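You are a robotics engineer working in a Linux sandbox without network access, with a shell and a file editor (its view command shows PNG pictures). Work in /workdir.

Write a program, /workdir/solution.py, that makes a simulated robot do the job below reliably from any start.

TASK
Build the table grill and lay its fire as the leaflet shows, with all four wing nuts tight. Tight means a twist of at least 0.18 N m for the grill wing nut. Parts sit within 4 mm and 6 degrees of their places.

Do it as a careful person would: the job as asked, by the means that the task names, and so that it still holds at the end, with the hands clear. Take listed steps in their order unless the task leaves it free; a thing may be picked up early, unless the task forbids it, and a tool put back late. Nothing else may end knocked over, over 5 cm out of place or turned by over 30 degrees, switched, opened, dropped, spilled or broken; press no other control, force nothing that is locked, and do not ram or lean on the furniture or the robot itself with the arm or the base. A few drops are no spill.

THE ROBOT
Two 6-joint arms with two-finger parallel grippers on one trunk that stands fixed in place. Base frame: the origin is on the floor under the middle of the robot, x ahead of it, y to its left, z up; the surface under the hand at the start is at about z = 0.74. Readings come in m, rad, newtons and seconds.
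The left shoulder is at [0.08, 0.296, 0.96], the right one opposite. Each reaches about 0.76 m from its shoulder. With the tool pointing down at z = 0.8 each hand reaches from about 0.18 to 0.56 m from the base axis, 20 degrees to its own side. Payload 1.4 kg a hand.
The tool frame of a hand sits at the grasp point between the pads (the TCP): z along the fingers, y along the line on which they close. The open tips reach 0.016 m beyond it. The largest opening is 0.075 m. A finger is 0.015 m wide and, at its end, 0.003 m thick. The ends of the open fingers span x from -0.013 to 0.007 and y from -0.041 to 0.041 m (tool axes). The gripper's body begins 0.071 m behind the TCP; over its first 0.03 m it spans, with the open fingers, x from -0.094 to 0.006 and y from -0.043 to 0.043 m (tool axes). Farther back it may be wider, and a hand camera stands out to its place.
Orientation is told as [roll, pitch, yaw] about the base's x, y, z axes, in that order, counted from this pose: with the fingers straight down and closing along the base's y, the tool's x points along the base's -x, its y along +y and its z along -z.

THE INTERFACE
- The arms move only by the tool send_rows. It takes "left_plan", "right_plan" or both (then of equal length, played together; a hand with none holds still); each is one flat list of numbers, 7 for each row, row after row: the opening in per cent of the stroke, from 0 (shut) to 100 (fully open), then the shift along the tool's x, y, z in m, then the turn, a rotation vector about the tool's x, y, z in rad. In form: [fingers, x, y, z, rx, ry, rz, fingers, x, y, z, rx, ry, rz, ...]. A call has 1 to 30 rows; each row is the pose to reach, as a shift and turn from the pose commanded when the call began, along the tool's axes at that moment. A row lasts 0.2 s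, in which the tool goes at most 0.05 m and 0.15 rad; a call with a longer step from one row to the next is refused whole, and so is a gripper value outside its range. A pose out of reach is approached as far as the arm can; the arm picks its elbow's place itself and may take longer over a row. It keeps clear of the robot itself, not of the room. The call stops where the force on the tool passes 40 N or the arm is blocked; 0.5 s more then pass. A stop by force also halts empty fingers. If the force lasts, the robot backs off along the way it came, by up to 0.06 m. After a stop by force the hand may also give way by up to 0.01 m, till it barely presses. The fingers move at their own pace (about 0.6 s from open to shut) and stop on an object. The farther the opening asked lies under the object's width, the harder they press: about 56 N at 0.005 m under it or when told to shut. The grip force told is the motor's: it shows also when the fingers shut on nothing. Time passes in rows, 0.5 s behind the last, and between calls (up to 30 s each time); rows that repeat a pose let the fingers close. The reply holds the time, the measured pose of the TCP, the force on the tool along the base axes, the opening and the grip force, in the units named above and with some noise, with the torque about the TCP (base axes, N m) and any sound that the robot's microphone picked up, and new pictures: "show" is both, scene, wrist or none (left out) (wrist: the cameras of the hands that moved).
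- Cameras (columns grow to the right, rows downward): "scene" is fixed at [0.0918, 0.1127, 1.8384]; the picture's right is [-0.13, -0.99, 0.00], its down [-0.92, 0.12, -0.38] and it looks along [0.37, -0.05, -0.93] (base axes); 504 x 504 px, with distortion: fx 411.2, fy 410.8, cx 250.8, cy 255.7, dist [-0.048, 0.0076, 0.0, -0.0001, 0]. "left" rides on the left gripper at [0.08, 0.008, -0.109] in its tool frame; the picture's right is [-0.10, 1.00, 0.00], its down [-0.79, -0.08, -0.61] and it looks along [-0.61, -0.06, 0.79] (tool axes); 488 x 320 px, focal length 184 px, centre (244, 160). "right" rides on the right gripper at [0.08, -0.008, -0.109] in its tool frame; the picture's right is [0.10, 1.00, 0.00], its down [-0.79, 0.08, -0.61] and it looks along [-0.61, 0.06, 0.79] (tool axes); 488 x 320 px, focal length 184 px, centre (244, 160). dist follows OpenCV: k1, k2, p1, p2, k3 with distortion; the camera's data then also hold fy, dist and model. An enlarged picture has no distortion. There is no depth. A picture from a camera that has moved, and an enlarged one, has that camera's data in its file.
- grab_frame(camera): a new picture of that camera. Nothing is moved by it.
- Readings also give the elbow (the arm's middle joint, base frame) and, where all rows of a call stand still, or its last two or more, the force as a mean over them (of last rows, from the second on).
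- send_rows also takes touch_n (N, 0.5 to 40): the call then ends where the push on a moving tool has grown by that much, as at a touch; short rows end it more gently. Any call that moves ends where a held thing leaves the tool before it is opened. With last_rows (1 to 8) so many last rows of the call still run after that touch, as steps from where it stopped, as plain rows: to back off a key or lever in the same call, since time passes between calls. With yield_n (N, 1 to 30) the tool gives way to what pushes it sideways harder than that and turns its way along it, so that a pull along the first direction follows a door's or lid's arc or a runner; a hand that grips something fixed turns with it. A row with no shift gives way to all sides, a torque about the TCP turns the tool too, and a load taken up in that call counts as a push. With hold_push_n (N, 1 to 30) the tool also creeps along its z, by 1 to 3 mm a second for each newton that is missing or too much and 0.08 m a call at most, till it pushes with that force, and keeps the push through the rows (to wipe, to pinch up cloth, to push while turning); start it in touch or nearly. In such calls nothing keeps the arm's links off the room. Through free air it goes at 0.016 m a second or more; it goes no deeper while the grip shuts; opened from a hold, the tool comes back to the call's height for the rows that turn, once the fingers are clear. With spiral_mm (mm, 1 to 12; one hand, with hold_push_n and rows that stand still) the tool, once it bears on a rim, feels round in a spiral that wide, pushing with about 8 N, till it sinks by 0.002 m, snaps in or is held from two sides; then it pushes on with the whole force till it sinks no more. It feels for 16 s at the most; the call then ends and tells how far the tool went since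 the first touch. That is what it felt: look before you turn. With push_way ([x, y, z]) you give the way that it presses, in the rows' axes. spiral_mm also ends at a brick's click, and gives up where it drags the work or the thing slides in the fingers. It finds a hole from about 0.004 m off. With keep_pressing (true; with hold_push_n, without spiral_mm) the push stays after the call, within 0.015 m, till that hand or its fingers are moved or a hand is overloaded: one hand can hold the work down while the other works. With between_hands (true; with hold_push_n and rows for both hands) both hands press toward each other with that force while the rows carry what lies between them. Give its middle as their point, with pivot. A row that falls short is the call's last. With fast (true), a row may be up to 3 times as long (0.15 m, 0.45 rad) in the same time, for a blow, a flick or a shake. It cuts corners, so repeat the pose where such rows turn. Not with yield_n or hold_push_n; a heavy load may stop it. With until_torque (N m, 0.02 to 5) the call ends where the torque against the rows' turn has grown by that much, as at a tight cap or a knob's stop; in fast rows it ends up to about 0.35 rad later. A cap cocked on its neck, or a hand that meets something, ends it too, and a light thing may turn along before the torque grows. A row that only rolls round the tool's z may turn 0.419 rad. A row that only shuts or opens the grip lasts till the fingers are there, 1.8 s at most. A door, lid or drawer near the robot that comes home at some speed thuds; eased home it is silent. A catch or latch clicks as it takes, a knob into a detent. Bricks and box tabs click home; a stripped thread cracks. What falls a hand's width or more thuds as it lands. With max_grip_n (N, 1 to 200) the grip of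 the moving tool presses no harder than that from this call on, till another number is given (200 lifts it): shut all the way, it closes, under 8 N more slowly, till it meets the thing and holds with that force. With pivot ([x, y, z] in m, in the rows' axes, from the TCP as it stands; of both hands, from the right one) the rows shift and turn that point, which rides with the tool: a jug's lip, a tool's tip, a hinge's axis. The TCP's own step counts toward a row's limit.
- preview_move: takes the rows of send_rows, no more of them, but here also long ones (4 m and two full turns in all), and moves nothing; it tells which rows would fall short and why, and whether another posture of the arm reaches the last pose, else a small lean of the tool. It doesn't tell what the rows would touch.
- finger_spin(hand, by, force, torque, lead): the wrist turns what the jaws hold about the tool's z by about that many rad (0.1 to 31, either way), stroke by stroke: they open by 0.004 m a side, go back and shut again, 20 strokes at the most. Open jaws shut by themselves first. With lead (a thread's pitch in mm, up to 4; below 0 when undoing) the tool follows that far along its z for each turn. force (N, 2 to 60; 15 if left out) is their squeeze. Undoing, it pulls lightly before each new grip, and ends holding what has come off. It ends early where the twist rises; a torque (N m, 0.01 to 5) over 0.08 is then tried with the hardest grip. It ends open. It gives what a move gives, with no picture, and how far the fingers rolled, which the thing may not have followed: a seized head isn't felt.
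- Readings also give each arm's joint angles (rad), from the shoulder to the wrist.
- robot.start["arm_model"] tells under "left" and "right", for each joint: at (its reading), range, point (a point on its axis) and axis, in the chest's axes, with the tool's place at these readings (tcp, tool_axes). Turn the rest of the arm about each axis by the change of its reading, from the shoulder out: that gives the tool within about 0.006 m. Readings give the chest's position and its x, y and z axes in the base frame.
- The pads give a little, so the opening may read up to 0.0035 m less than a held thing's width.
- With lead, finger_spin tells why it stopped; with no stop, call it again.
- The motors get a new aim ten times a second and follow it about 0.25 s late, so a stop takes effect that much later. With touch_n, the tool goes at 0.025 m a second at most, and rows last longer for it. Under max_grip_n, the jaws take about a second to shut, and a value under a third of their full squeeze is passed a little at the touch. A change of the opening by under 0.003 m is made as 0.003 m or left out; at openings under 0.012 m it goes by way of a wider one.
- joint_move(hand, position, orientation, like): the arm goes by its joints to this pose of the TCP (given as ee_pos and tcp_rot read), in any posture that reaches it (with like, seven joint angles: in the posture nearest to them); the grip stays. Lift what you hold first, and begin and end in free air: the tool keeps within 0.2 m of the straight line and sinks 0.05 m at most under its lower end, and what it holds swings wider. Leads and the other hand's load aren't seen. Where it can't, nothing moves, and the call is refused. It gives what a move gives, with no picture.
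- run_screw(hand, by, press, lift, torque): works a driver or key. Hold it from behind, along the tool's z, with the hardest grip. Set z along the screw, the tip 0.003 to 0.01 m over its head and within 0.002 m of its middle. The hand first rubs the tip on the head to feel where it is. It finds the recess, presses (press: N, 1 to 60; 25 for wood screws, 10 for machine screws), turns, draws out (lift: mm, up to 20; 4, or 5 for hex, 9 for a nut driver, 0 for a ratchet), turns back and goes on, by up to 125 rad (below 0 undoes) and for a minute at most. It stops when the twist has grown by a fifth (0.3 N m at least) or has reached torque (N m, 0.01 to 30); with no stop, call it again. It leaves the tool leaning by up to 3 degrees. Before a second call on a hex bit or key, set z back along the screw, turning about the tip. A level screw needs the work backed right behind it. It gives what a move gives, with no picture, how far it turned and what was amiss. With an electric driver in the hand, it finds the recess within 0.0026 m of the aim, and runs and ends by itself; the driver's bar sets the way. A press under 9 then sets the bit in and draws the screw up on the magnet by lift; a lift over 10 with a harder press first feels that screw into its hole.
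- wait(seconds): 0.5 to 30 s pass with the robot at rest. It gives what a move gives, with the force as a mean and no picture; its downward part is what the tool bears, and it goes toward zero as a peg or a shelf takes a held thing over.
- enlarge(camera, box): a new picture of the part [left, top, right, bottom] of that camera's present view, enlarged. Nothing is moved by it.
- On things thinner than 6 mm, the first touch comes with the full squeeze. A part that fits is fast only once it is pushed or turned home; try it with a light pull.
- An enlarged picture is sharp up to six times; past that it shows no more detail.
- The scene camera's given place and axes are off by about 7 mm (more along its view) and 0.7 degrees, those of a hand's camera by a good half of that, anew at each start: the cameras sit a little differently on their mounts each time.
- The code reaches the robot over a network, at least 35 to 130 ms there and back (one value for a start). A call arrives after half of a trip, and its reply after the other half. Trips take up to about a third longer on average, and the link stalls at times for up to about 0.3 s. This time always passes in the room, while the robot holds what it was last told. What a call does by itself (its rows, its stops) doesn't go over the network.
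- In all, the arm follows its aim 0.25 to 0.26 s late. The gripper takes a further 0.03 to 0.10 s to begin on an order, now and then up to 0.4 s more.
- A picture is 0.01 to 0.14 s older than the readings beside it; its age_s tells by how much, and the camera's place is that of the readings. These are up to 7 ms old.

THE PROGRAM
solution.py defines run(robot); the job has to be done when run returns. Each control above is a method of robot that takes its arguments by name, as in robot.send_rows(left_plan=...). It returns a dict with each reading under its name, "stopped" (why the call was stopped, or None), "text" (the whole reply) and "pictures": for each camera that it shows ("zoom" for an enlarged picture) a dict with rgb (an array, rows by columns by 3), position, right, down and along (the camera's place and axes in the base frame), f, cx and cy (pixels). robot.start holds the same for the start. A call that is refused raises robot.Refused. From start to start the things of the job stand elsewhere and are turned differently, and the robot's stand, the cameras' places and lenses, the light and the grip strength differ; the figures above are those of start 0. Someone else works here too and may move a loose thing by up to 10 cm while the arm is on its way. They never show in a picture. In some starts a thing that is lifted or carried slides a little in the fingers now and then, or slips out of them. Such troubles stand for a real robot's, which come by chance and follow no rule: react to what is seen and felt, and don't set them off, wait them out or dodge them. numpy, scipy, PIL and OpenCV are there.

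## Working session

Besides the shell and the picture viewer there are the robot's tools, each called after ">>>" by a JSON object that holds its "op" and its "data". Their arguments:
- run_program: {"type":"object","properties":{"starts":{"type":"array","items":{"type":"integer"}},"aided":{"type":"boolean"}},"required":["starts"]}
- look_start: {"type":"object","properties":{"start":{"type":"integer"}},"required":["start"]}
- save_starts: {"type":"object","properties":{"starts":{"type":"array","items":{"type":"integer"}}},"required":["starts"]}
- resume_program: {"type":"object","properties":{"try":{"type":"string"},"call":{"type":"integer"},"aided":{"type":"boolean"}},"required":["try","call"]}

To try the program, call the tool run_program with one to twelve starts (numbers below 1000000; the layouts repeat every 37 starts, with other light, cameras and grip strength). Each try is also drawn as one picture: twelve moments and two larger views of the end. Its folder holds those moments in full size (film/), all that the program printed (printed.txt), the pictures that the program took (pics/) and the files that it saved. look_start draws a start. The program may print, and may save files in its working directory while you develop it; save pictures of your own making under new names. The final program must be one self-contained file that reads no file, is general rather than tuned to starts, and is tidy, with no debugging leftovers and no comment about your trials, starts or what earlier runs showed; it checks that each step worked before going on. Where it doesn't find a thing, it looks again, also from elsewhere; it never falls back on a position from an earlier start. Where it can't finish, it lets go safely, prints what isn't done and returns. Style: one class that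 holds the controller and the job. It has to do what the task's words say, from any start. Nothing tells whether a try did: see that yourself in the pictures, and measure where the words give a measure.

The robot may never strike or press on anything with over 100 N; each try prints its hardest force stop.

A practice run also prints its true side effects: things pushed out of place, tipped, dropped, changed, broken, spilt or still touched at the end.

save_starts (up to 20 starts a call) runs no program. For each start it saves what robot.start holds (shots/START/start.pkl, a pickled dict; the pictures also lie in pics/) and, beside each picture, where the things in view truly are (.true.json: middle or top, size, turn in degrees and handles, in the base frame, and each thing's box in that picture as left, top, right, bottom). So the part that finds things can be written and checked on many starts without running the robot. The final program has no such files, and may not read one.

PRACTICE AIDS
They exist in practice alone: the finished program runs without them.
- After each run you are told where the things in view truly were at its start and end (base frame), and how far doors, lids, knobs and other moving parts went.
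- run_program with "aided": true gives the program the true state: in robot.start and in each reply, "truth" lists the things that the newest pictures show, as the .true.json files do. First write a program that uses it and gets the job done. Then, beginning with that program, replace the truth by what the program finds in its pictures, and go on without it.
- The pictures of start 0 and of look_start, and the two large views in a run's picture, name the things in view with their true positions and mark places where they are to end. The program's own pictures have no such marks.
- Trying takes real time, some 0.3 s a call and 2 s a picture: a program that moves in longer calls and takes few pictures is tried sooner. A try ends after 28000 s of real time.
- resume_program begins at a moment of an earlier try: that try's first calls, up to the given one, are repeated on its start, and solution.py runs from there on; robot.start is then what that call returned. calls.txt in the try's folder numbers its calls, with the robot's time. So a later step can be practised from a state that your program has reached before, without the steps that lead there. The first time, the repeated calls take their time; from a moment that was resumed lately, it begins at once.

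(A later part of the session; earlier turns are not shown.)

```bash
cd /workdir; for r in 43 45 54 17 10 58; do echo "=== $r"; grep -E 'FORGET|prepared' runs/064_start$r/log.txt | cut -c1-100; grep -v -E '   see |anchor|CHECKPOINT|nudge' runs/064_start$r/log.txt | sed -n '/PLAN\|Traceback/,$p' | cut -c1-150 | head -32; done
```

```text
=== 43
71 102s == CHECKPOINT prepared {} real 119 cpu 19
71 102s PLAN shield 17 left cost 12.4 seat [ 0. 52.] pad [ 0.  0. 75.] tilt -27 yaws 76 91 23 23 lean 0.37 from [625.7  -3.9]
87 124s   forced [ 7.  -0.1  1.2] z 829.7 off [  4.6   4.3 -22.2] F [1.7, -3.5, -8.8] w 7.0 57.0
88 125s   forced [11.5 -0.1  2.3] z 830.6 off [  5.9   5.1 -21.3] F [2.5, -3.7, -8.4] w 7.0 57.0
89 127s   forced [ 3.2 -0.   3.1] z 830.6 off [  2.6   2.2 -21.3] F [3.5, -3.1, -9.8] w 7.0 57.0
90 128s   forced [ 5.6 -0.1  4.2] z 831.6 off [  4.3   3.1 -20.3] F [-3.9, -1.9, -13.7] w 7.0 56.8
91 130s   forced [11.9 -0.1  5.3] z 832.2 off [  7.1   5.1 -19.7] F [-5.0, -0.5, -10.4] w 6.8 57.1
92 132s   forced [ 4.3 -0.   6.1] z 833.1 off [  3.5   4.9 -18.8] F [-10.8, 1.0, -10.5] w 6.8 56.9
93 133s   forced [ 4.3 -0.   7.1] z 835.0 off [  4.1   4.9 -16.8] F [11.3, -2.9, -11.1] w 6.4 57.5
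94 135s   forced [11.9 -0.1  8.3] z 836.3 off [  6.7   7.3 -15.5] F [16.0, -6.3, -13.5] w 6.4 56.4
95 136s   forced [ 5.6 -0.1  9.1] z 835.8 off [  4.6   6.1 -16.1] F [6.4, -1.9, -12.0] w 6.4 57.4
96 138s   forced [ 3.2 -0.  10.1] z 837.7 off [  3.    4.5 -14.2] F [15.9, -4.8, -12.9] w 6.2 56.9
97 140s    STOP stopped in row 5 (left hand): the arm was blocked (hand on something outside); the commanded pose is now the measured one
97 140s   forced [11.6 -0.1 11.3] z 833.6 off [  1.8   8.2 -18.3] F [-8.3, 2.3, -3.4] w 6.0 57.1
99 144s    STOP stopped in row 8 (left hand): the arm was blocked (hand on something outside); the commanded pose is now the measured one
99 144s   forced [ 7.  -0.1 12.2] z 834.7 off [  1.3   8.3 -17.1] F [-9.6, 2.5, -2.5] w 6.0 56.9
101 147s   forced [ 2.5 -0.  13.1] z 840.5 off [  2.9   6.  -11.4] F [15.8, -2.2, -13.8] w 6.0 56.5
102 149s    STOP stopped in row 5 (left hand): the arm was blocked (hand on something outside); the commanded pose is now the measured one
102 149s   forced [10.8 -0.1 14.3] z 835.8 off [  1.7  10.6 -16.1] F [-6.0, 2.4, -2.8] w 5.8 57.1
104 152s    STOP stopped in row 9 (left hand): the arm was blocked (hand on something outside); the commanded pose is now the measured one
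104 152s   forced [ 8.4 -0.1 15.2] z 837.0 off [  1.9  10.8 -14.9] F [-6.7, 2.5, -2.7] w 5.6 57.0
106 156s    STOP stopped in row 8 (left hand): the arm was blocked (hand on something outside); the commanded pose is now the measured one
106 156s   forced [ 2.1 -0.  16.1] z 837.9 off [  0.2  10.  -14. ] F [-10.0, 3.7, -1.4] w 5.4 56.8
108 160s    STOP stopped in row 9 (left hand): the arm was blocked; the commanded pose is now the measured one
108 160s   forced [ 9.8 -0.1 17.3] z 840.2 off [  0.5  13.5 -11.6] F [13.4, -4.1, -1.7] w 5.4 56.8
110 164s    STOP stopped in row 10 (left hand): the arm was blocked; the commanded pose is now the measured one
110 164s   forced [ 9.6 -0.1 18.3] z 842.4 off [-0.3 16.2 -9.4] F [-1.3, -0.1, -3.4] w 5.2 56.8
112 167s   forced [ 2.  -0.  19.1] z 849.7 off [ 3.1 14.  -2.2] F [-9.0, 7.7, -14.5] w 4.8 56.8
113 169s   forced [ 8.5 -0.1 20.2] z 1096.0 off [ 53.9 -10.3 244.1] F [5.1, -2.4, 0.3] w 2.4 57.1
116 170s   held [-0.7 -0.  -1.1  7.6  4.6  2.8] w2.4
116 170s TAKEN
121 174s RESULT over seat [  7.5  -7.4  37.  -59.8 -31.2  -4.8] held [-1.3  0.  -0.6  4.9 69.6  2.9]
=== 45
77 103s == CHECKPOINT prepared {} real 121 cpu 20
77 103s PLAN shield 17 left cost 14.1 seat [ -0. -52.] pad [-12.   0.  75.] tilt -27 yaws 77 82 23 23 lean 0.37 from [629.9 -50. ]
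91 123s   forced [7.  0.1 1. ] z 830.4 off [  3.7   4.6 -22. ] F [-7.9, -1.7, -9.4] w 6.1 51.3
92 124s   forced [11.5  0.2  2. ] z 831.1 off [  5.4   5.5 -21.3] F [-5.6, -1.6, -7.7] w 6.1 50.8
93 126s   forced [3.2 0.1 3. ] z 831.3 off [  2.    2.6 -21.1] F [-7.8, 1.2, -10.4] w 6.1 51.4
94 127s   forced [5.6 0.1 4. ] z 832.5 off [  3.3   2.9 -19.9] F [1.2, -3.0, -9.9] w 6.1 50.6
95 129s   forced [11.9  0.2  5. ] z 833.2 off [  5.9   5.8 -19.2] F [-8.0, -1.8, -9.5] w 6.0 51.1
96 130s   forced [4.3 0.1 6. ] z 834.9 off [  2.9   4.8 -17.5] F [-1.4, -1.6, -11.1] w 5.8 51.0
97 132s   forced [4.3 0.1 7. ] z 835.6 off [  2.9   5.3 -16.8] F [-8.7, 2.8, -11.6] w 5.6 50.6
98 133s   forced [12.   0.2  8. ] z 836.7 off [  6.    8.2 -15.7] F [9.2, -7.0, -10.4] w 5.6 51.5
99 135s   forced [5.6 0.1 9. ] z 837.2 off [  3.7   6.3 -15.2] F [11.9, -4.6, -12.3] w 5.6 51.2
100 136s   forced [ 3.2  0.1 10. ] z 838.6 off [  3.    5.6 -13.9] F [4.9, -1.6, -13.1] w 5.4 50.7
101 138s   forced [11.6  0.2 11. ] z 1016.3 off [ 72.4  14.8 163.9] F [2.0, 0.2, 1.4] w 2.4 51.0
104 139s   held [ -0.1   0.    0.7   7.5 -32.4   5.5] w2.4
104 139s TAKEN
109 143s RESULT over seat [  8.9   7.7  37.6  19.4 -25.4  -0.1] held [ -0.5   0.1   1.    6.9 -39.5   5.3]
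=== 54
    super().prepare(); s.prepared=1; s.checkpoint('prepared %s'%s.missing())
28 39s Traceback (most recent call last):
  File "solution.py", line 2554, in dev_run
    try: body(d)
         ~~~~^^^
  File "solution.py", line 2566, in body
    d.prepare(); d.guides=lambda name,seat:[]; plans=[]
    ~~~~~~~~~^^
  File "solution.py", line 2527, in prepare
    super().prepare(); s.prepared=1; s.checkpoint('prepared %s'%s.missing())
    ~~~~~~~~~~~~~~~^^
  File "solution.py", line 2269, in prepare
    self.calibrate(arm)
    ~~~~~~~~~~~~~~^^^^^
  File "solution.py", line 1527, in calibrate
    self.find_plate()
    ~~~~~~~~~~~~~~~^^
  File "solution.py", line 1510, in find_plate
    raise RuntimeError("the foot plate is not found again")
RuntimeError: the foot plate is not found again

=== 17
134 146s == CHECKPOINT prepared {} real 151 cpu 21
134 146s PLAN shield 17 left cost 12.9 seat [ -0. -52.] pad [-12.   0.  75.] tilt -20 yaws 80 84 23 23 lean 0.40 from [639.2 100.5]
150 164s   forced [ 7.  -0.   1.2] z 832.7 off [  2.1   2.1 -22. ] F [-0.9, -3.2, -9.6] w 7.2 60.5
151 166s   forced [11.5 -0.   2.4] z 833.9 off [  3.3   2.2 -20.8] F [-2.8, -2.8, -12.7] w 7.0 60.1
152 167s   forced [ 3.2 -0.   3.1] z 833.4 off [  1.2   0.8 -21.3] F [2.2, -3.6, -11.4] w 7.0 60.2
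153 169s   forced [ 5.6 -0.   4.2] z 835.7 off [  2.2   2.9 -19. ] F [0.1, -2.2, -11.5] w 6.7 60.1
154 170s   forced [11.9 -0.   5.4] z 837.1 off [  3.9   4.2 -17.5] F [-5.0, -0.4, -10.8] w 6.7 59.7
155 172s   forced [ 4.3 -0.   6.2] z 837.9 off [  1.6   3.2 -16.8] F [1.7, -0.2, -14.5] w 6.7 60.0
156 174s   forced [ 4.3 -0.   7.2] z 838.9 off [  1.9   3.7 -15.8] F [20.4, -3.2, -13.2] w 6.7 59.9
157 175s   forced [11.9 -0.   8.4] z 839.6 off [  3.8   4.9 -15. ] F [-2.7, -0.2, -10.6] w 6.7 60.0
158 177s   forced [ 5.6 -0.   9.2] z 840.2 off [  2.5   4.  -14.5] F [7.5, 0.2, -13.3] w 6.5 60.1
159 178s   forced [ 3.2 -0.  10.1] z 840.4 off [  1.8   3.9 -14.2] F [15.3, -1.9, -14.7] w 6.5 60.1
160 180s   forced [11.6 -0.  11.4] z 841.8 off [  4.2   5.6 -12.8] F [2.7, 0.6, -16.0] w 6.5 60.7
161 181s   forced [ 7.  -0.  12.2] z 842.2 off [  3.3   5.6 -12.5] F [2.6, 1.1, -14.8] w 6.5 59.9
162 182s   forced [ 2.5 -0.  13.1] z 842.4 off [  1.    2.9 -12.2] F [9.1, 0.7, -15.3] w 6.2 59.7
163 184s    STOP stopped in row 4 (left hand): the arm was blocked; the commanded pose is now the measured one
163 184s   forced [10.8 -0.  14.4] z 837.2 off [ -0.3   7.3 -17.5] F [-4.3, 1.0, -4.3] w 6.2 60.0
165 188s    STOP stopped in row 8 (left hand): the arm was blocked; the commanded pose is now the measured one
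165 188s   forced [ 8.3 -0.  15.3] z 838.1 off [ -0.4   7.6 -16.6] F [-4.5, -1.1, -3.3] w 6.0 59.9
167 191s   forced [ 2.1 -0.  16.1] z 846.2 off [ 1.   5.7 -8.5] F [2.0, 2.3, -16.4] w 6.0 59.8
168 193s    STOP stopped in row 5 (left hand): the arm was blocked; the commanded pose is now the measured one
168 193s   forced [ 9.8 -0.  17.3] z 841.4 off [ -1.4  10.7 -13.3] F [-4.2, -1.3, -4.4] w 5.8 59.9
170 197s    STOP stopped in row 9 (left hand): the arm was blocked; the commanded pose is now the measured one
170 197s   forced [ 9.6 -0.  18.3] z 843.0 off [ -1.5  11.8 -11.6] F [-3.7, 0.5, -4.0] w 5.5 59.7
172 200s    STOP stopped in row 8 (left hand): the arm was blocked; the commanded pose is now the measured one
172 200s   forced [ 2.  -0.  19.1] z 844.3 off [ -2.4  12.  -10.4] F [-2.5, -1.0, -3.8] w 5.3 59.8
174 204s    STOP stopped in row 10 (left hand): the arm was blocked; the commanded pose is now the measured one
174 204s   forced [ 8.5 -0.  20.3] z 846.3 off [-2.9 14.6 -8.4] F [-6.6, 1.4, -3.2] w 5.0 60.1
176 209s    STOP stopped in row 11 (left hand): the arm was blocked; the commanded pose is now the measured one
176 209s   forced [10.7 -0.  21.4] z 849.1 off [-4.6 18.3 -5.5] F [-5.7, -0.2, -0.3] w 5.0 59.5
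178 212s   forced [ 2.4 -0.  22.1] z 858.1 off [-1.2 16.7  3.4] F [-19.1, 6.2, -18.2] w 4.8 59.7
183 217s   held [  -0.6    0.1    0.8 -119.4   34.1  -48.8] w3.6
183 217s TAKEN
=== 10
71 93s == CHECKPOINT prepared {} real 100 cpu 20
71 93s PLAN shield 17 right cost 13.0 seat [ 0. 52.] pad [12.  0. 75.] tilt -36 yaws -78 -89 23 23 lean -0.23 from [641.5 -61. ]
88 109s   forced [ 7.  -0.2  1.2] z 828.3 off [  1.7  -2.8 -21.2] F [-8.7, 1.5, -12.1] w 5.2 55.0
89 110s   forced [11.5 -0.3  2.3] z 828.7 off [  2.7  -3.2 -20.8] F [-4.7, 1.1, -8.8] w 5.2 55.2
90 112s   forced [ 3.2 -0.1  3.1] z 828.3 off [  0.6  -1.1 -21.1] F [-0.2, 1.9, -11.1] w 5.2 55.6
91 113s   forced [ 5.6 -0.1  4.1] z 829.3 off [  1.5  -1.9 -20.1] F [5.9, 3.9, -10.5] w 5.2 54.8
92 115s   forced [11.9 -0.3  5.3] z 830.8 off [  2.8  -2.7 -18.6] F [4.2, 2.7, -11.9] w 5.2 54.8
93 116s   forced [ 4.3 -0.1  6.1] z 830.0 off [  0.9  -0.7 -19.4] F [-2.2, 2.4, -13.1] w 4.9 54.8
94 118s   forced [ 4.3 -0.1  7.1] z 830.9 off [  1.4  -0.8 -18.6] F [4.2, 3.5, -12.7] w 4.9 55.1
95 119s   forced [11.9 -0.3  8.3] z 832.5 off [  2.8  -2.1 -16.9] F [-4.8, 4.2, -13.9] w 4.9 55.0
96 121s   forced [ 5.6 -0.1  9.1] z 832.2 off [  1.6  -0.7 -17.2] F [4.3, 2.3, -14.0] w 4.9 55.5
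97 122s   forced [ 3.2 -0.1 10.1] z 832.4 off [  1.2  -0.1 -17. ] F [10.7, 4.4, -14.0] w 4.9 55.6
98 124s   forced [11.6 -0.3 11.3] z 833.9 off [  2.3  -1.5 -15.6] F [-7.4, 3.0, -15.7] w 4.9 54.6
99 125s   forced [ 7.  -0.2 12.2] z 834.8 off [  1.4  -0.2 -14.6] F [5.9, 3.5, -16.6] w 4.6 54.8
100 126s   forced [ 2.5 -0.1 13.1] z 835.3 off [  0.3   0.9 -14.2] F [8.9, 4.1, -17.1] w 4.6 54.8
101 127s   forced [10.8 -0.2 14.3] z 836.5 off [  1.7  -0.4 -13. ] F [-1.7, 4.8, -18.3] w 4.6 54.8
102 128s   forced [ 8.4 -0.2 15.2] z 836.9 off [  1.2   0.1 -12.5] F [2.4, 3.5, -18.7] w 4.3 54.9
103 130s   forced [ 2.1 -0.  16. ] z 836.1 off [ -0.9   1.5 -13.4] F [-13.4, 2.4, -19.7] w 4.1 55.3
104 132s    STOP stopped in row 4 (right hand): the arm was blocked; the commanded pose is now the measured one
104 132s   forced [ 9.8 -0.2 17.2] z 828.7 off [ -1.8   0.6 -20.8] F [-7.5, 1.4, -3.4] w 4.1 54.7
106 135s    STOP stopped in row 8 (right hand): the arm was blocked; the commanded pose is now the measured one
106 135s   forced [ 9.6 -0.2 18.2] z 829.5 off [ -2.5   1.3 -20. ] F [3.3, 1.1, -2.1] w 3.8 55.2
108 138s   forced [ 2. -0. 19.] z 841.2 off [-2.8  3.4 -8.3] F [1.2, 1.8, -20.4] w 3.2 54.7
109 140s    STOP stopped in row 4 (right hand): the arm was blocked; the commanded pose is now the measured one
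109 140s   forced [ 8.5 -0.2 20.2] z 839.5 off [ -6.4   9.  -10. ] F [-9.7, 1.2, -4.6] w 2.9 54.9
111 143s   forced [10.7 -0.2 21.3] z 1052.7 off [ 51.3   5.9 203.3] F [-7.3, 0.6, -4.9] w 2.3 54.3
114 144s   held [  1.7   0.5  -0.4   0.3 -23.9  -5.5] w2.3
114 144s TAKEN
123 147s RESULT over seat [   1.3  -24.2   28.3 -244.9    8.4   -6.3] held [  -0.1    0.5   -2.3    0.5 -243.1   -8.7]
=== 58
121 138s == CHECKPOINT prepared {} real 153 cpu 21
145 168s FORGET shield 17 [709.6  51.2 883.4]
121 138s PLAN shield 17 left cost 5.9 seat [ -0. -52.] pad [ 0.  0. 75.] tilt -22 yaws 87 90 23 23 lean 0.13 from [591.2  46.1]
138 157s   forced [7.  0.1 1.1] z 829.8 off [  3.2   3.2 -22.8] F [-13.2, 0.1, -12.4] w 2.8 60.4
139 159s   forced [11.5  0.1  2.2] z 830.8 off [  4.7   4.3 -21.8] F [-5.7, -1.7, -8.7] w 2.8 59.7
140 160s   forced [3.2 0.  3.1] z 831.2 off [  2.4   1.6 -21.4] F [6.1, -1.6, -8.9] w 2.8 59.8
141 162s   forced [5.6 0.1 4.1] z 832.1 off [  3.1   2.7 -20.5] F [4.5, -3.8, -11.5] w 2.8 59.8
142 163s   forced [11.9  0.1  5.2] z 832.5 off [  5.3   3.7 -20. ] F [-2.3, -3.6, -10.1] w 2.8 60.1
143 165s   forced [4.3 0.  6.1] z 832.6 off [  2.5   1.8 -20. ] F [-2.1, -0.9, -13.5] w 2.6 59.5
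144 166s   forced [4.3 0.  7.1] z 832.8 off [  2.6   2.1 -19.8] F [-6.6, -1.3, -14.7] w 2.6 59.9
145 168s FORGET shield 17 [709.6  51.2 883.4]
145 168s Traceback (most recent call last):
  File "solution.py", line 2554, in dev_run
    try: body(d)
         ~~~~^^^
  File "solution.py", line 2571, in body
    d.take(plan); d.log('TAKEN')
    ~~~~~~^^^^^^
  File "solution.py", line 2495, in take
    show(s,plan); super().take(plan); s.log('  held',unstep(pose(-PAD)@plan.part.place@plan.hold@pose(PAD))*1000,'w%.1f'%(plan.arm.width*1000))
                  ~~~~~~~~~~~~^^^^^^
  File "solution.py", line 1927, in take
    self.draw_out(plan, stand)
    ~~~~~~~~~~~~~^^^^^^^^^^^^^
  File "solution.py", line 1911, in draw_out
    self.move(arm, raised(start, 0.025), 0.25, learn=0, force=UP * (1 + n) + across * (7 + 5 * np.sin(2 * n)))
    ~~~~~~~~~^^^^^^^^^^^^^^^^^^^^^^^^^^^^^^^^^^^^^^^^^^^^^^^^^^^^^^^^^^^^^^^^^^^^^^^^^^^^^^^^^^^^^^^^^^^^^^^^^
  File "solution.py", line 2481, in move
    r=super().move(arm,tool,*a,**k)
  File "solution.py", line 1214, in move
    return self.drive(arm, postures, speed, **options)
           ~~~~~~~~~~^^^^^^^^^^^^^^^^^^^^^^^^^^^^^^^^^
  File "solution.py", line 1194, in drive
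    stopped = self.send(arm, aims, **options)
```

```bash
cd /workdir && wc -l src/*.py && cat src/8_work.py
```

```text
   191 src/1_geometry.py
   175 src/2_parts.py
   311 src/3_vision.py
   218 src/4_arm.py
   419 src/5_job.py
   226 src/6_find.py
   297 src/7_plan.py
   566 src/8_work.py
   137 src/dev_base.py
     5 src/dev_cal.py
     4 src/dev_show.py
    23 src/dev_x1.py
    23 src/dev_x10.py
    29 src/dev_x11.py
    21 src/dev_x12.py
    19 src/dev_x13.py
    21 src/dev_x14.py
    30 src/dev_x15.py
    10 src/dev_x16.py
    19 src/dev_x2.py
     3 src/dev_x3.py
    20 src/dev_x4.py
    18 src/dev_x5.py
    15 src/dev_x6.py
    27 src/dev_x7.py
     3 src/dev_x8.py
    12 src/dev_x9.py
  2842 total
    # ------------------------------------------------------------ taking and setting

    def approach(self, plan, heights):
        """Bring the fingers to a part by these heights, looking at it on the way."""
        arm, part = plan.arm, plan.part
        planned = self.where(part)
        self.open_to(arm, plan.opening)
        self.tried.append((arm, planned @ plan.take))
        self.travel(arm, above(planned @ plan.take, heights[0] + HOVER / 2))
        for height in (*heights, None):
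            stand = part.parent if part.parent is not self.plate else None
            view = self.picture_of(arm.camera, self.corners(part, stand or part), 0.01 + (height or 0))
            if part.parent:
                self.measure(view, part.parent, least=0.45, wide=True)
            fit = self.examine(view, part)
            if fit.score < KINDS[part.kind].seen and len(fit.points) > HIDDEN:
                self.forget(part)
                raise RuntimeError(f"the {part.kind} is not where it was")
            if norm(self.corners(part) - apply(planned, part.body.box)).max() > 0.016 and height:
                raise RuntimeError(f"the {part.kind} lies elsewhere than planned")
            if height is not None:
                tool = above(self.where(part) @ plan.take, height)
                self.move(arm, tool, 0.5 if height else 0.3)
            if height:
                self.settle(arm, tool, JAWS, 0.003 if height > 0.02 else 0.0018, 0.3)

    def close_in(self, arm, tool, within):
        """Bring the open fingers, which are round a part, exactly to their pose."""
        self.settle(arm, tool, JAWS, within, tries=3)
        self.settle(arm, tool, JAWS, 0.003, tries=3)
        if self.miss(arm, tool, JAWS, 0.7) > 0.004:
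            raise RuntimeError(f"the {arm.name} hand does not get into place")

    def grasp(self, plan):
        arm, part = plan.arm, plan.part
        plan.origin = self.where(part)
        self.close_in(arm, plan.origin @ plan.take, 0.0014)
        if part.kind == "shield" and plan.width > 0.02:  # its edges are so low that the fingers must bear on the table
            self.drive(arm, [arm.joints.q], learn=0, force=4 * self.where(arm.tool)[:3, 2] * (0, 0, 1))
        actual = inv(self.where(arm.tool)) @ plan.origin
        self.set_fingers(arm, 0, max_grip_n=KINDS[part.kind].squeeze)
        wedge = 0.03 * norm(rotvec(inv(plan.take) @ plan.hold))
        if not max(plan.width - 0.0045, 0.0008) < arm.width < plan.width + wedge + 0.003:
            self.unsettle(part, arm.camera)
            raise RuntimeError(f"the fingers missed the {part.kind}")
        # The pads centre the part and square it up; along them it stays where it was.
        slide = unstep(pose(-PAD) @ actual @ plan.hold @ pose(PAD)) * ALONG_PADS
        place = pose(PAD) @ step(slide) @ pose(-PAD) @ inv(plan.hold)
        self.put(part, arm.tool, place, spread_of((1.2, 0.6, 1), (40, 60, 25)), inv(place) @ pose(PAD))
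        arm.held, arm.plan, arm.empty_bias = part, plan, arm.bias

    def draw_out(self, plan, stand):
        """Draw the held part up out of its stand, ever harder, or else leave it there.

        One that is held aslant jams in the stand unless it is pressed upright just enough, so that push is varied.
        """
        arm, start = plan.arm, self.where(plan.arm.tool)
        across = plan.origin[:3, 1] * np.sign((plan.take - plan.hold)[1, 2].round(3))
        for n in range(24):
            self.move(arm, raised(start, 0.025), 0.25, learn=0, force=UP * (1 + n) + across * (7 + 5 * np.sin(2 * n)))
            if (self.where(arm.tool) - start)[2, 3] > 0.024:
                return
        self.move(arm, start, 0.25, learn=0)
        self.let_go(arm, stand)
        plan.part.place = inv(self.where(stand)) @ plan.origin
        raise RuntimeError(f"the {plan.part.kind} sticks in its stand")

    def take(self, plan):
        """Grip a part and lift it."""
        arm, part = plan.arm, plan.part
        stand = part.parent if part.parent is not self.plate else None
        self.approach(plan, (0.022, 0.0) if plan.opening > plan.width + 0.015 else (0.026, 0.014, 0.0))
        self.grasp(plan)
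        part.seat = None
        if stand:
            self.draw_out(plan, stand)
        for _ in range(3 if stand else 1):
            self.withdraw(arm, 0.02 if stand else HOVER, learn=0.8)
            if abs(self.reply[f"{arm.name}_ft_torque"][2]) < 0.3:  # a twist shows that one end is still caught
                break
        self.see_held(self.picture_of(arm.camera, self.corners(part)), arm)

    def see_held(self, view, arm):
        """Measure the part in an arm's fingers, in which it may have swung round or slid down. Gives the fit."""
        part, slid = arm.held, arm.width < arm.plan.width - 0.0045
        if self.pinched(part) and view.camera is arm.camera:
            return self.measure(view, part)
        fit = self.examine(view, part)
        if slid or fit.score < 0.45 and len(fit.points) > HIDDEN:
            places = [pose(PAD, (0, swing, 0)) @ pose(-PAD) @ part.place for swing in np.arange(-5, 6) * 0.25]
            places += [part.place @ flat(0, 0, -drop) for drop in np.arange(0.005, part.body.high[2] / 2, 0.005)]
            spread = spread_of(2, 60) * (ALONG_PADS if self.pinched(part) else 1)
            fit.score = self.best_of(view, part, [*places, inv(arm.plan.hold)], spread).score
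            arm.plan.width = arm.width
        return fit

    def hand_over(self, giver, plan):
        """Pass the shield from one hand to that of a plan."""
        taker, part = plan.arm, plan.part
        self.travel(giver, plan.spot @ inv(part.place))
        self.see_held(self.picture_of(giver.camera, self.corners(part)), giver)
        taker.opening = plan.opening
        self.travel(taker, self.where(part) @ raised(plan.take, HOVER))
        for back in (0.026, 0):
            self.measure(self.picture_of(taker.camera, self.corners(part), 0.02), part)
            tool = self.where(part) @ raised(plan.take, back)
            self.move(taker, tool, 0.3)
            self.settle(taker, tool, JAWS, 0.003)
        self.grasp(plan)
        giver.held, giver.bias = None, giver.empty_bias
        self.set_fingers(giver, STROKE)
        self.move(giver, self.where(giver.tool) @ pose(-HOVER * UP), 0.3)

    def drag(self, plan):
        """Draw a part over the table with the shut fingers behind one of its upper edges, and find it again."""
        arm, part = plan.arm, plan.part
        self.approach(plan, (0.006,))
        tool, way = raised(part.place @ plan.take, -HOOK), plan.shift / norm(plan.shift)
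        goal = pose(plan.shift + way * HOOK / 2) @ tool
        stopped = self.move(arm, tool, 0.15, learn=0, force=-UP * plan.press / 2)
        for pull in (0.5, 2, 4):
            if not stopped and (goal - self.where(arm.tool))[:3, 3] @ way > 0.008:
                stopped = self.move(arm, goal, 0.15, learn=0, force=way * pull + (0.4 * way - UP) * plan.press)
        self.drive(arm, [arm.joints.q], learn=0)
        before, part.place = part.place, flat(*(self.where(arm.tool) - tool)[:2, 3], 0) @ part.place
        self.withdraw(arm, 0.03)
        self.forget(part, False)
        self.search([part.kind], True)
        if any(norm((other.place - before)[:2, 3]) < 0.004 for other in self.loose(part.kind)):
            raise RuntimeError(f"the {part.kind} does not follow the fingers")

    def withdraw(self, arm, height=0.04, learn=0.3):
        """Lift the hand or, if it is caught, draw it back along its fingers."""
        tool = self.where(arm.tool)
        if self.move(arm, self.lifted(arm, tool, tool[2, 3] + height), 0.35, learn=learn):
            self.move(arm, tool @ pose((0, 0, -height)), 0.2, learn=0)

    def steer(self, arm, seat, shift):
        """The tool's pose at which the held part has this shift from its seat."""
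        return pose(shift) @ self.goal(arm.held.kind, seat) @ inv(arm.held.place)

    def sight(self, arm, seat):
        """Measure the held part and what it is to meet in one view. Tells whether the grill was seen."""
        part = arm.held
        view = self.picture_of(arm.camera, self.corners(part, self.plate))
        fit = None if self.pinched(part) else self.see_held(view, arm)
        seen = self.measure(view, self.plate, least=0.45, wide=True).score > 0.45
        seen |= any([self.measure(view, guide).score > 0.6 for guide in self.guides(part.kind, seat)])
        if self.pinched(part):
            for camera in self.arms[arm.side > 0].camera, self.scene:
                side = self.picture_of(camera, self.corners(part, self.plate), 0.015, zoom=5)
                if self.measure(side, self.plate, least=0.45, wide=True).score > 0.45:
                    if self.see_held(side, arm).score > SEEN:
                        self.see_held(view, arm)
                        return seen
            fit = self.see_held(view, arm)
        if fit.score < 0.4 and len(fit.points) > HIDDEN:
            raise RuntimeError(f"the {part.kind} is not seen in the fingers")
        return seen

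    def offset(self, arm, seat):
        """The held part's step from its seat, in the axes of the room."""
        goal, actual = self.goal(arm.held.kind, seat), self.where(arm.held)
        return np.r_[(actual - goal)[:3, 3], rotvec(actual @ inv(goal))]

    def hover(self, plan, shift):
        """Line the held part up at this shift from its seat."""
        arm, part = plan.arm, plan.part
        foot, play = apply(part.place, part.body.box[:4]), KINDS[part.kind].play * MM
        self.move(arm, self.steer(arm, plan.seat, shift), speed=0.3)
        for _ in range(2):
            self.sight(arm, plan.seat)
            tool = self.steer(arm, plan.seat, shift)
            if self.settle(arm, tool, foot, play, 0.3, 3):
                return
            if self.miss(arm, tool, foot, 0.3) > 0.007:
                raise RuntimeError(f"the {part.kind} is caught over its place")
        self.settle(arm, tool, foot, play + 0.0007, 0.3, 4)

    def lower(self, plan, shift, speed=0.1):
        """Lower the held part toward this shift from its seat. Gives the step from the seat that is then seen."""
        self.move(plan.arm, self.steer(plan.arm, plan.seat, shift), speed, learn=0)
        swing = plan.part.body.high[:2].max() * np.array([60, 350, 60])  # a long part gives way where it lands
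        self.doubt(plan.part, spread_of((0.2, 0, 0.2), swing), inv(plan.part.place) @ pose(PAD))
        self.sight(plan.arm, plan.seat)
        return self.offset(plan.arm, plan.seat)

    def enter(self, plan):
        """Bring the held part into what guides it; each try that lands beside it teaches the next its aim.

        A leg that lands on its socket's rim also shows by how much its distance from the camera is misjudged.
        """
        part, this = plan.part, KINDS[plan.part.kind]
        lead = touch = this.lead * MM
        aside, error, foot = np.zeros(2), np.zeros(3), this.body.box[:4]
        for attempt in range(10):
            self.hover(plan, error + (*aside, touch + 0.004 + 0.02 * this.body.high[0]))
            offset = self.lower(plan, error + (*aside, touch - this.push * MM))
            off = apply(inv(pose(error) @ self.goal(part.kind, plan.seat)) @ self.where(part), foot) - foot
            lined_up = abs(off[:, :2]).max() < this.play * MM
            inside = off[:, 2].max() < lead - 0.0022 or lined_up and off[:, 2].min() < lead - 0.003
            if inside and (this.guided or norm(offset[:2]) < 0.0015 + 0.0002 * attempt):
                return offset
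            if offset[2] > lead + 0.012 and attempt:
                break
            touch = np.clip(offset[2], lead, lead + 0.004)
            dither = 0.0002 * min(attempt, 5) * np.array([np.cos(2.4 * attempt), np.sin(2.4 * attempt)])
            aside = np.clip(aside - 0.6 * (offset[:2] - error[:2] - dither), -0.003, 0.003)
            if attempt % 3 == 2 and this.body.high[0] > 0.06:
                self.unsettle(part, plan.arm.camera)
            if part.kind == "leg" and offset[2] < lead + 0.0025:
                ray = (self.where(part) - self.where(plan.arm.camera))[:3, 3]
                error = 0.8 * (offset[2] - lead) * ray / ray[2]
        raise RuntimeError(f"the {part.kind} does not go in")

    def set_in(self, plan):
        """Carry the held part to its seat and set it down there."""
        arm, name = plan.arm, plan.part.kind
        clear, foot = UP * KINDS[name].clear * MM, apply(plan.part.place, plan.part.body.box[:4])
        self.tried.append((arm, self.goal(name, plan.seat) @ plan.hold))
        self.travel(arm, self.steer(arm, plan.seat, clear))
        if not self.sight(arm, plan.seat):
            self.find_plate()
            self.travel(arm, self.steer(arm, plan.seat, clear))
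        self.settle(arm, self.steer(arm, plan.seat, clear), foot, 0.005, 0.3, 2)
        offset, rest = self.enter(plan), THREAD if name == "nut" else 0
        if offset[2] > rest + 0.02:
            offset = self.lower(plan, UP * (rest + 0.008), 0.2)
        within = 0.005 if name == "shield" else 0.0035 if KINDS[name].guided else 0.0026
        for depth, over in ((0.002, 0.0015), (0.007, 0.0015), (0.014, 0.002), (0.025, 0.003)):
            if offset[2] > rest + (over if KINDS[name].guided else 0.003) and norm(offset[:2]) < within:
                offset = self.lower(plan, UP * (rest - depth), 0.12)
        if abs(offset[2] - rest) > 0.003 or norm(offset[:2]) > within:
            raise RuntimeError(f"the {name} does not go home")

    def let_go(self, arm, parent):
        """End any push and open the fingers; the part is then thought to stay on this parent where it is."""
        part = arm.held
        self.put(part, parent, inv(self.where(parent)) @ self.where(part), spread_of(1.2, (15, 15, 30)))
        arm.held, arm.bias = None, arm.empty_bias
        self.drive(arm, [arm.joints.q], learn=0)
        self.set_fingers(arm, arm.plan.release)

    def set_down(self, arm, spot, rest=np.eye(4)):
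        """Put the held part down on a spot in this rest; from one that only leans, it tips upright."""
        part = arm.held
        self.travel(arm, raised(spot @ rest @ inv(part.place), 0.025))
        self.look(arm.camera, part)
        self.move(arm, raised(spot @ rest @ inv(part.place), -0.005), speed=0.15, learn=0)
        self.let_go(arm, None)
< truncated lines 280-289 >
...(-1, 4, 4)) @ inv(part.place)
            costs = self.strain(arm, tools, 0.025)
            for i in np.argsort(costs)[:300]:
                if costs[i] < np.inf and hand_clearance(tools[i], arm.plan.release, cloud) > 0.001:
                    return self.set_down(arm, spots[i])
        self.set_down(arm, arm.plan.origin)

    def leave(self, plan):
        """Let go of a part on its seat, and see that it sits there."""
        arm, part = plan.arm, plan.part
        self.let_go(arm, self.plate)
        part.seat, part.turned, part.tight = plan.seat, 0.0, False
        part.place = flat(*part.place[:2, 3], plan.seat[2, 3] + THREAD * (part.kind == "nut"), yaw_of(part.place))
        self.withdraw(arm)
        if not self.sitting(arm, [part]):
            self.inspect([part])

    def sitting(self, arm, parts):
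        """Those of these parts that a hand's camera clearly sees on their seats."""
        view = self.picture_of(arm.camera, self.corners(*parts, self.plate))
        self.measure(view, self.plate, least=0.45, wide=True)
        for part in parts:
            part.score = self.examine(view, part).score
        return [part for part in parts if part.score > 0.62 and not self.astray(part)]

    def astray(self, part):
        """Whether a part is farther from its seat than it may be, with a margin for the error of seeing."""
        goals, weights = [self.goal(part.kind, part.seat)], np.ones(3)
        if not KINDS[part.kind].guided:
            grate, weights = self.all("grate")[0], np.array([1, 1, 0.5])
            goals = [base @ part.seat for base in (self.where(self.plate), self.where(grate) @ inv(grate.seat))]
        for goal in goals:
            off = inv(goal) @ self.where(part)
            moves = apply(off, part.body.box) - part.body.box
            shift, turn = moves.mean(0), rotvec(off) * (1, 1, part.kind not in ("nut", "lighter"))
            if part.kind == "nut":
                shift[2] = max(shift[2] - THREAD, 0)
            if norm(shift * weights) > 0.0032 or norm(turn) > 0.085 or np.ptp(moves[:, 2]) > 0.0036:
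                return True
        return False

    def inspect(self, parts):
        """Look at seated parts from above; one that is off its seat, or gone, counts as loose again."""
        for distance in (0.22, 0.27):
            arm = parts and self.visit(self.corners(*parts).mean(0), distance)
            if arm:
                good = self.sitting(arm, parts)
                parts = [part for part in parts if part not in good]
        for part in parts:
            if part.score < 0.45:
                self.forget(part)
            elif self.astray(part):
                part.seat = None
            else:
                continue
            raise RuntimeError(f"the {part.kind} does not sit in its place")

    # ------------------------------------------------------------ the wing nuts

    def widest_stroke(self, nut):
        """The arm, the tilt and the first and last yaw with which a hand can turn a nut farthest."""
        centre, cloud, choices = apply(self.where(nut), NUT_GRIP), self.cloud(nut), []
        cloud = cloud[cloud[:, 2] > centre[2] - 0.008]
        for arm in self.arms:
            yaws = np.arctan2(*(centre - arm.foot[:3, 3])[1::-1]) + np.arange(2.4, -2.4, -0.1)
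            for tilt in np.arange(0, 0.7, 0.11):
                tools = np.array([tool_pose(centre, yaw, tilt) @ pose(-PAD) for yaw in yaws])
                low, high = [leeway(self.posture(arm, raised(tools, lift))) for lift in (0, 0.02)]
                reached = (low > 0.04) & (high > 0)
                free = [fits and hand_clearance(tool, 0.046, cloud) > 0.004 for fits, tool in zip(reached, tools)]
                for first, last in np.flatnonzero(np.diff([False, *free, False])).reshape(-1, 2):
                    span = yaws[first] - yaws[last - 1]
                    spare = max(span - 3.5, 0) / 2
                    choices.append((min(span, 3.5) - tilt, arm, tilt, yaws[first] - spare, yaws[last - 1] + spare))
        if not choices:
            raise RuntimeError("a wing nut cannot be reached")
        return max(choices, key=lambda choice: choice[0])[1:]

    def twist(self, arm, nut, tilt, first, last, lift=0.0, speed=1.0, **options):
        """Turn the tool about a nut's stud from one yaw to another."""
        centre = apply(self.where(nut), NUT_GRIP) + UP * lift
        tools = [tool_pose(centre, yaw, tilt) @ pose(-PAD) for yaw in np.linspace(first, last, 25)[1:]]
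        return self.drive(arm, self.posture(arm, np.array(tools)), speed, learn=0, **options)

    def hand_yaw(self, arm, near):
        T = self.where(arm.tool)
        return near + wrap(np.arctan2(-T[0, 1], T[1, 1]) - near)

    def find_wings(self, arm, nut):
        """See how a nut stands on its stud."""
        view = self.picture_of(arm.camera, self.corners(nut), 0.045)
        self.measure(view, self.plate, least=0.45)
        self.put(nut, self.plate, flat(*nut.place[:3, 3], yaw_of(nut.place)), spread_of(0.8, (10, 10, 80)))
        if self.examine(view, nut, False).score < SEEN:
            self.withdraw(arm, 0.025)
            self.inspect([nut])
            raise RuntimeError("a wing nut was lost from sight")

    def stroke(self, arm, nut, tilt, first, last):
        """Turn the gripped nut on. Tells whether it has come tight."""
        quick = nut.turned + first - last < TURNS - 2
        stopped = self.twist(arm, nut, tilt, first, last, -0.001, 2.8 if quick else 0.8, fast=quick, until_torque=0.22)
        for _ in range(8 if stopped else 0):
            yaw = self.hand_yaw(arm, (first + last) / 2)
            if yaw < last + 0.05:
                break
            self.twist(arm, nut, tilt, yaw, yaw - 0.12, speed=0.4)
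            if self.reply[f"{arm.name}_ft_torque"][2] > TIGHT:
                return True
        return False

    def tighten(self, nut):
        """Turn a nut down its thread, stroke by stroke, till it bears the twist."""
        arm, tilt, top, bottom = self.widest_stroke(nut)
        yaw = None
        for _ in range(70):
            # The pads take the hub or the wings' tips, whichever lets the stroke begin sooner.
            wings = yaw_of(self.where(nut))
            quarters = np.floor((top + 0.2 - wings) / (PI / 2))
            first = min(wings + quarters * PI / 2, top)
            last = max(bottom, first - PI if top - first < 0.5 else top - 0.15 - PI)
            arm.opening = 0.048
            if yaw is None:
                self.travel(arm, raised(tool_pose(apply(self.where(nut), NUT_GRIP), first, tilt) @ pose(-PAD), 0.02))
            else:
                self.twist(arm, nut, tilt, yaw, first, 0.003, 2.8, fast=True)
            self.find_wings(arm, nut)
            grip = tool_pose(apply(self.where(nut), NUT_GRIP), first, tilt) @ pose(-PAD)
            if yaw is None:
                self.settle(arm, raised(grip, 0.02), JAWS, 0.003, 0.3)
            self.move(arm, grip, speed=0.4)
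            self.close_in(arm, grip, 0.0024 if nut.turned else 0.0014)
            self.set_fingers(arm, 0, max_grip_n=200)
            first = self.hand_yaw(arm, first)
            tight = self.stroke(arm, nut, tilt, first, last)
            yaw = self.hand_yaw(arm, (first + last) / 2)
            nut.turned += first - yaw
            nut.place = nut.place @ flat(0, 0, (yaw - first) / (2 * PI) * MM, yaw - first)
            arm.opening = 0.048
            self.drive(arm, [arm.joints.q], learn=0)
            if tight:
                self.withdraw(arm, 0.025)
                self.find_wings(arm, nut)
                if nut.place[2, 3] < nut.seat[2, 3] + 0.002:
                    nut.tight = True
                    return
                yaw = None
        raise RuntimeError("a wing nut does not come tight")

    # ------------------------------------------------------------ the job

    def prepare(self):
        """Find the things and learn the errors of the arms and the cameras."""
        self.survey(list(self.missing()))
        self.search(["plate"], sweeps=2)
        if not self.plate:
            raise RuntimeError("the foot plate is not found")
        for arm in self.arms:
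            self.calibrate(arm)
        for stand in self.all("leg stand") + self.all("shield stand"):
            self.scan(stand.place[:2, 3], list(self.missing()))
        self.search(list(self.missing()))

    def find_pockets(self, bowl):
        """See from near by on which side the bowl has its pockets."""
        arm = self.visit(self.where(bowl)[:3, 3], 0.25) or self.visit(self.where(bowl)[:3, 3], 0.32)
        view = self.picture_of(arm.camera if arm else self.scene, self.corners(bowl), 0.03)
        self.measure(view, bowl, wide=True)
        if self.best_of(view, bowl, [bowl.place, bowl.place @ flat(0, 0, 0, PI)], np.zeros(6)).score < SEEN:
            self.forget(bowl)
            raise RuntimeError("the bowl is not where it was")

    def give_up_on(self, name):
        """Forget the loose parts of a kind, to find them anew."""
        for part in self.due(name):
            self.forget(part)
        raise RuntimeError(f"no grip brings the {name} to its place")

    def mount(self, plan):
        """Take a part and put it in its place, trying anew from above if it does not go in."""
        self.take(plan)
        if plan.then:
            self.hand_over(plan.arm, plan.then)
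            plan = plan.then
        for left in range(10 if plan.part.kind == "shield" else 3)[::-1]:
            try:
                self.set_in(plan)
                break
            except RuntimeError:
                if not (left and plan.arm.held):
                    raise
                self.withdraw(plan.arm, KINDS[plan.part.kind].clear * MM - 0.01)
        self.leave(plan)

    def make_room(self):
        """Move a part that could not be gripped with the grill standing beside it. Tells whether there was one."""
        near = [part for name in ORDER[3:-1] for part in self.loose(name)
                if self.drags < 6 and norm((part.place - self.plate.place)[:2, 3]) < 0.21]
        for part in near:
            if not self.plan(part, [part.place], 0, limit=3, others=self.foreseen(part)):
                plan = self.plan(part, [part.place], 0, limit=3)
                drag = not plan and self.distance(part.place[:3, 3]) < 0.45 and self.plan_drag(part)
                self.drags += bool(plan or drag)
                if plan:
                    self.take(plan)
                    self.put_aside(plan.arm)
                elif drag:
                    self.drag(drag)
                if plan or drag:
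                    return True
        return False

    def shift_on(self, name):
        """Bring a loose part to its place or, where no grip does that well, to one from where it goes better."""
        if name == "bowl":
            self.find_pockets(self.loose(name)[0])
        for part in self.loose(name):
            if part.parent is None and part.place[2, 2] < 0.5 and len(KINDS[name].rolls) > 1:
                self.face_up(part)
        fallen = name == "shield" and self.loose(name)[0].parent is None
        plan = self.plan_pickup(self.loose(name)[0]) if fallen else self.plan_step(name)
        relay = name != "shield" and self.plan_relay(name, plan)
        if not (plan or relay):
            relay = next(filter(None, map(self.plan_turn, self.due(name))), None)
        handy = any(way.cost < 18 - 10 * self.where(way.part)[2, 2] + 2 * self.drags for way in (plan, relay) if way)
        hard = [part for part in self.due(name) if part.parent is None and not handy]
        strides = (0.01,) if plan or relay else (0.01, 0.025)
        drag = next(filter(None, (self.plan_drag(part, stride) for stride in strides for part in hard)), None)
        if drag:
            self.drags += 1
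            self.drag(drag)
        elif relay:
            self.take(relay)
            self.set_down(relay.arm, relay.spot, relay.rest)
        elif plan:
            self.mount(plan)
            self.drags = 0
        else:
            self.give_up_on(name)

    def advance(self, name):
        """Do the next piece of work in the step for a kind of part. Tells whether the step is done."""
        seated = [part for part in self.all(name) if part.seat is not None]
        slack = [part for part in seated if name == "nut" and not part.tight]
        if slack:
            self.tighten(slack[0])
        elif len(seated) == len(KINDS[name].seats):
            self.inspect(self.all("log") + seated if name == "lighter" else [])
            return True
        elif not self.loose(name):
            self.search([other for other in self.missing() if other.startswith(name)], True, 2)
            if not self.loose(name):
                self.phantoms = []
                raise RuntimeError(f"the {name} is not found")
        elif seated or name != "leg" or not self.make_room():
            self.shift_on(name)
            self.tried = []
        return False

    def recover(self):
        """After a trouble: free the hands, lift them clear, and look for what has gone astray."""
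        for arm in self.arms:
            if arm.held:
                self.withdraw(arm, 0.02)
                self.put_aside(arm)
            elif not arm.parked:
                self.set_fingers(arm, max(arm.opening, arm.width + 0.01))
                self.withdraw(arm, 0.03)
        self.search([name for name, _ in self.clues], True)

    def build(self):
        """Work through the leaflet. Gives the steps that are not done."""
        left, troubles, troubled, ready = ORDER, 0, False, False
        for _ in range(150):
            try:
                if troubled:
                    self.recover()
                troubled = False
                if not ready:
                    self.prepare()
                    ready = True
                # A step whose part has left its seat again is taken up anew.
                undone = [name for name in ORDER if name in left or self.loose(name) or name in self.missing()]
                if self.advance(undone[0]):
                    left, troubles = undone[1:], 0
            except (RuntimeError, ValueError, self.robot.Refused) as trouble:
                print(f"Trouble: {trouble}")
                troubles, troubled = troubles + 1, True
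            if not left or troubles > 12:
                break
        return left

    def finish(self):
        """Set down what a hand may still hold, and take both hands clear."""
        for arm, action in product(self.arms, (self.put_aside, self.park)):
            try:
                if arm.held or action == self.park:
                    action(arm)
            except (RuntimeError, ValueError, self.robot.Refused) as trouble:
                print(f"Trouble: {trouble}")


def run(robot):
    builder = GrillBuilder(robot)
    left = builder.build()
    builder.finish()
    print(f"Not done: {', '.join(left)}." if left else "The grill is built and its fire is laid.")
```

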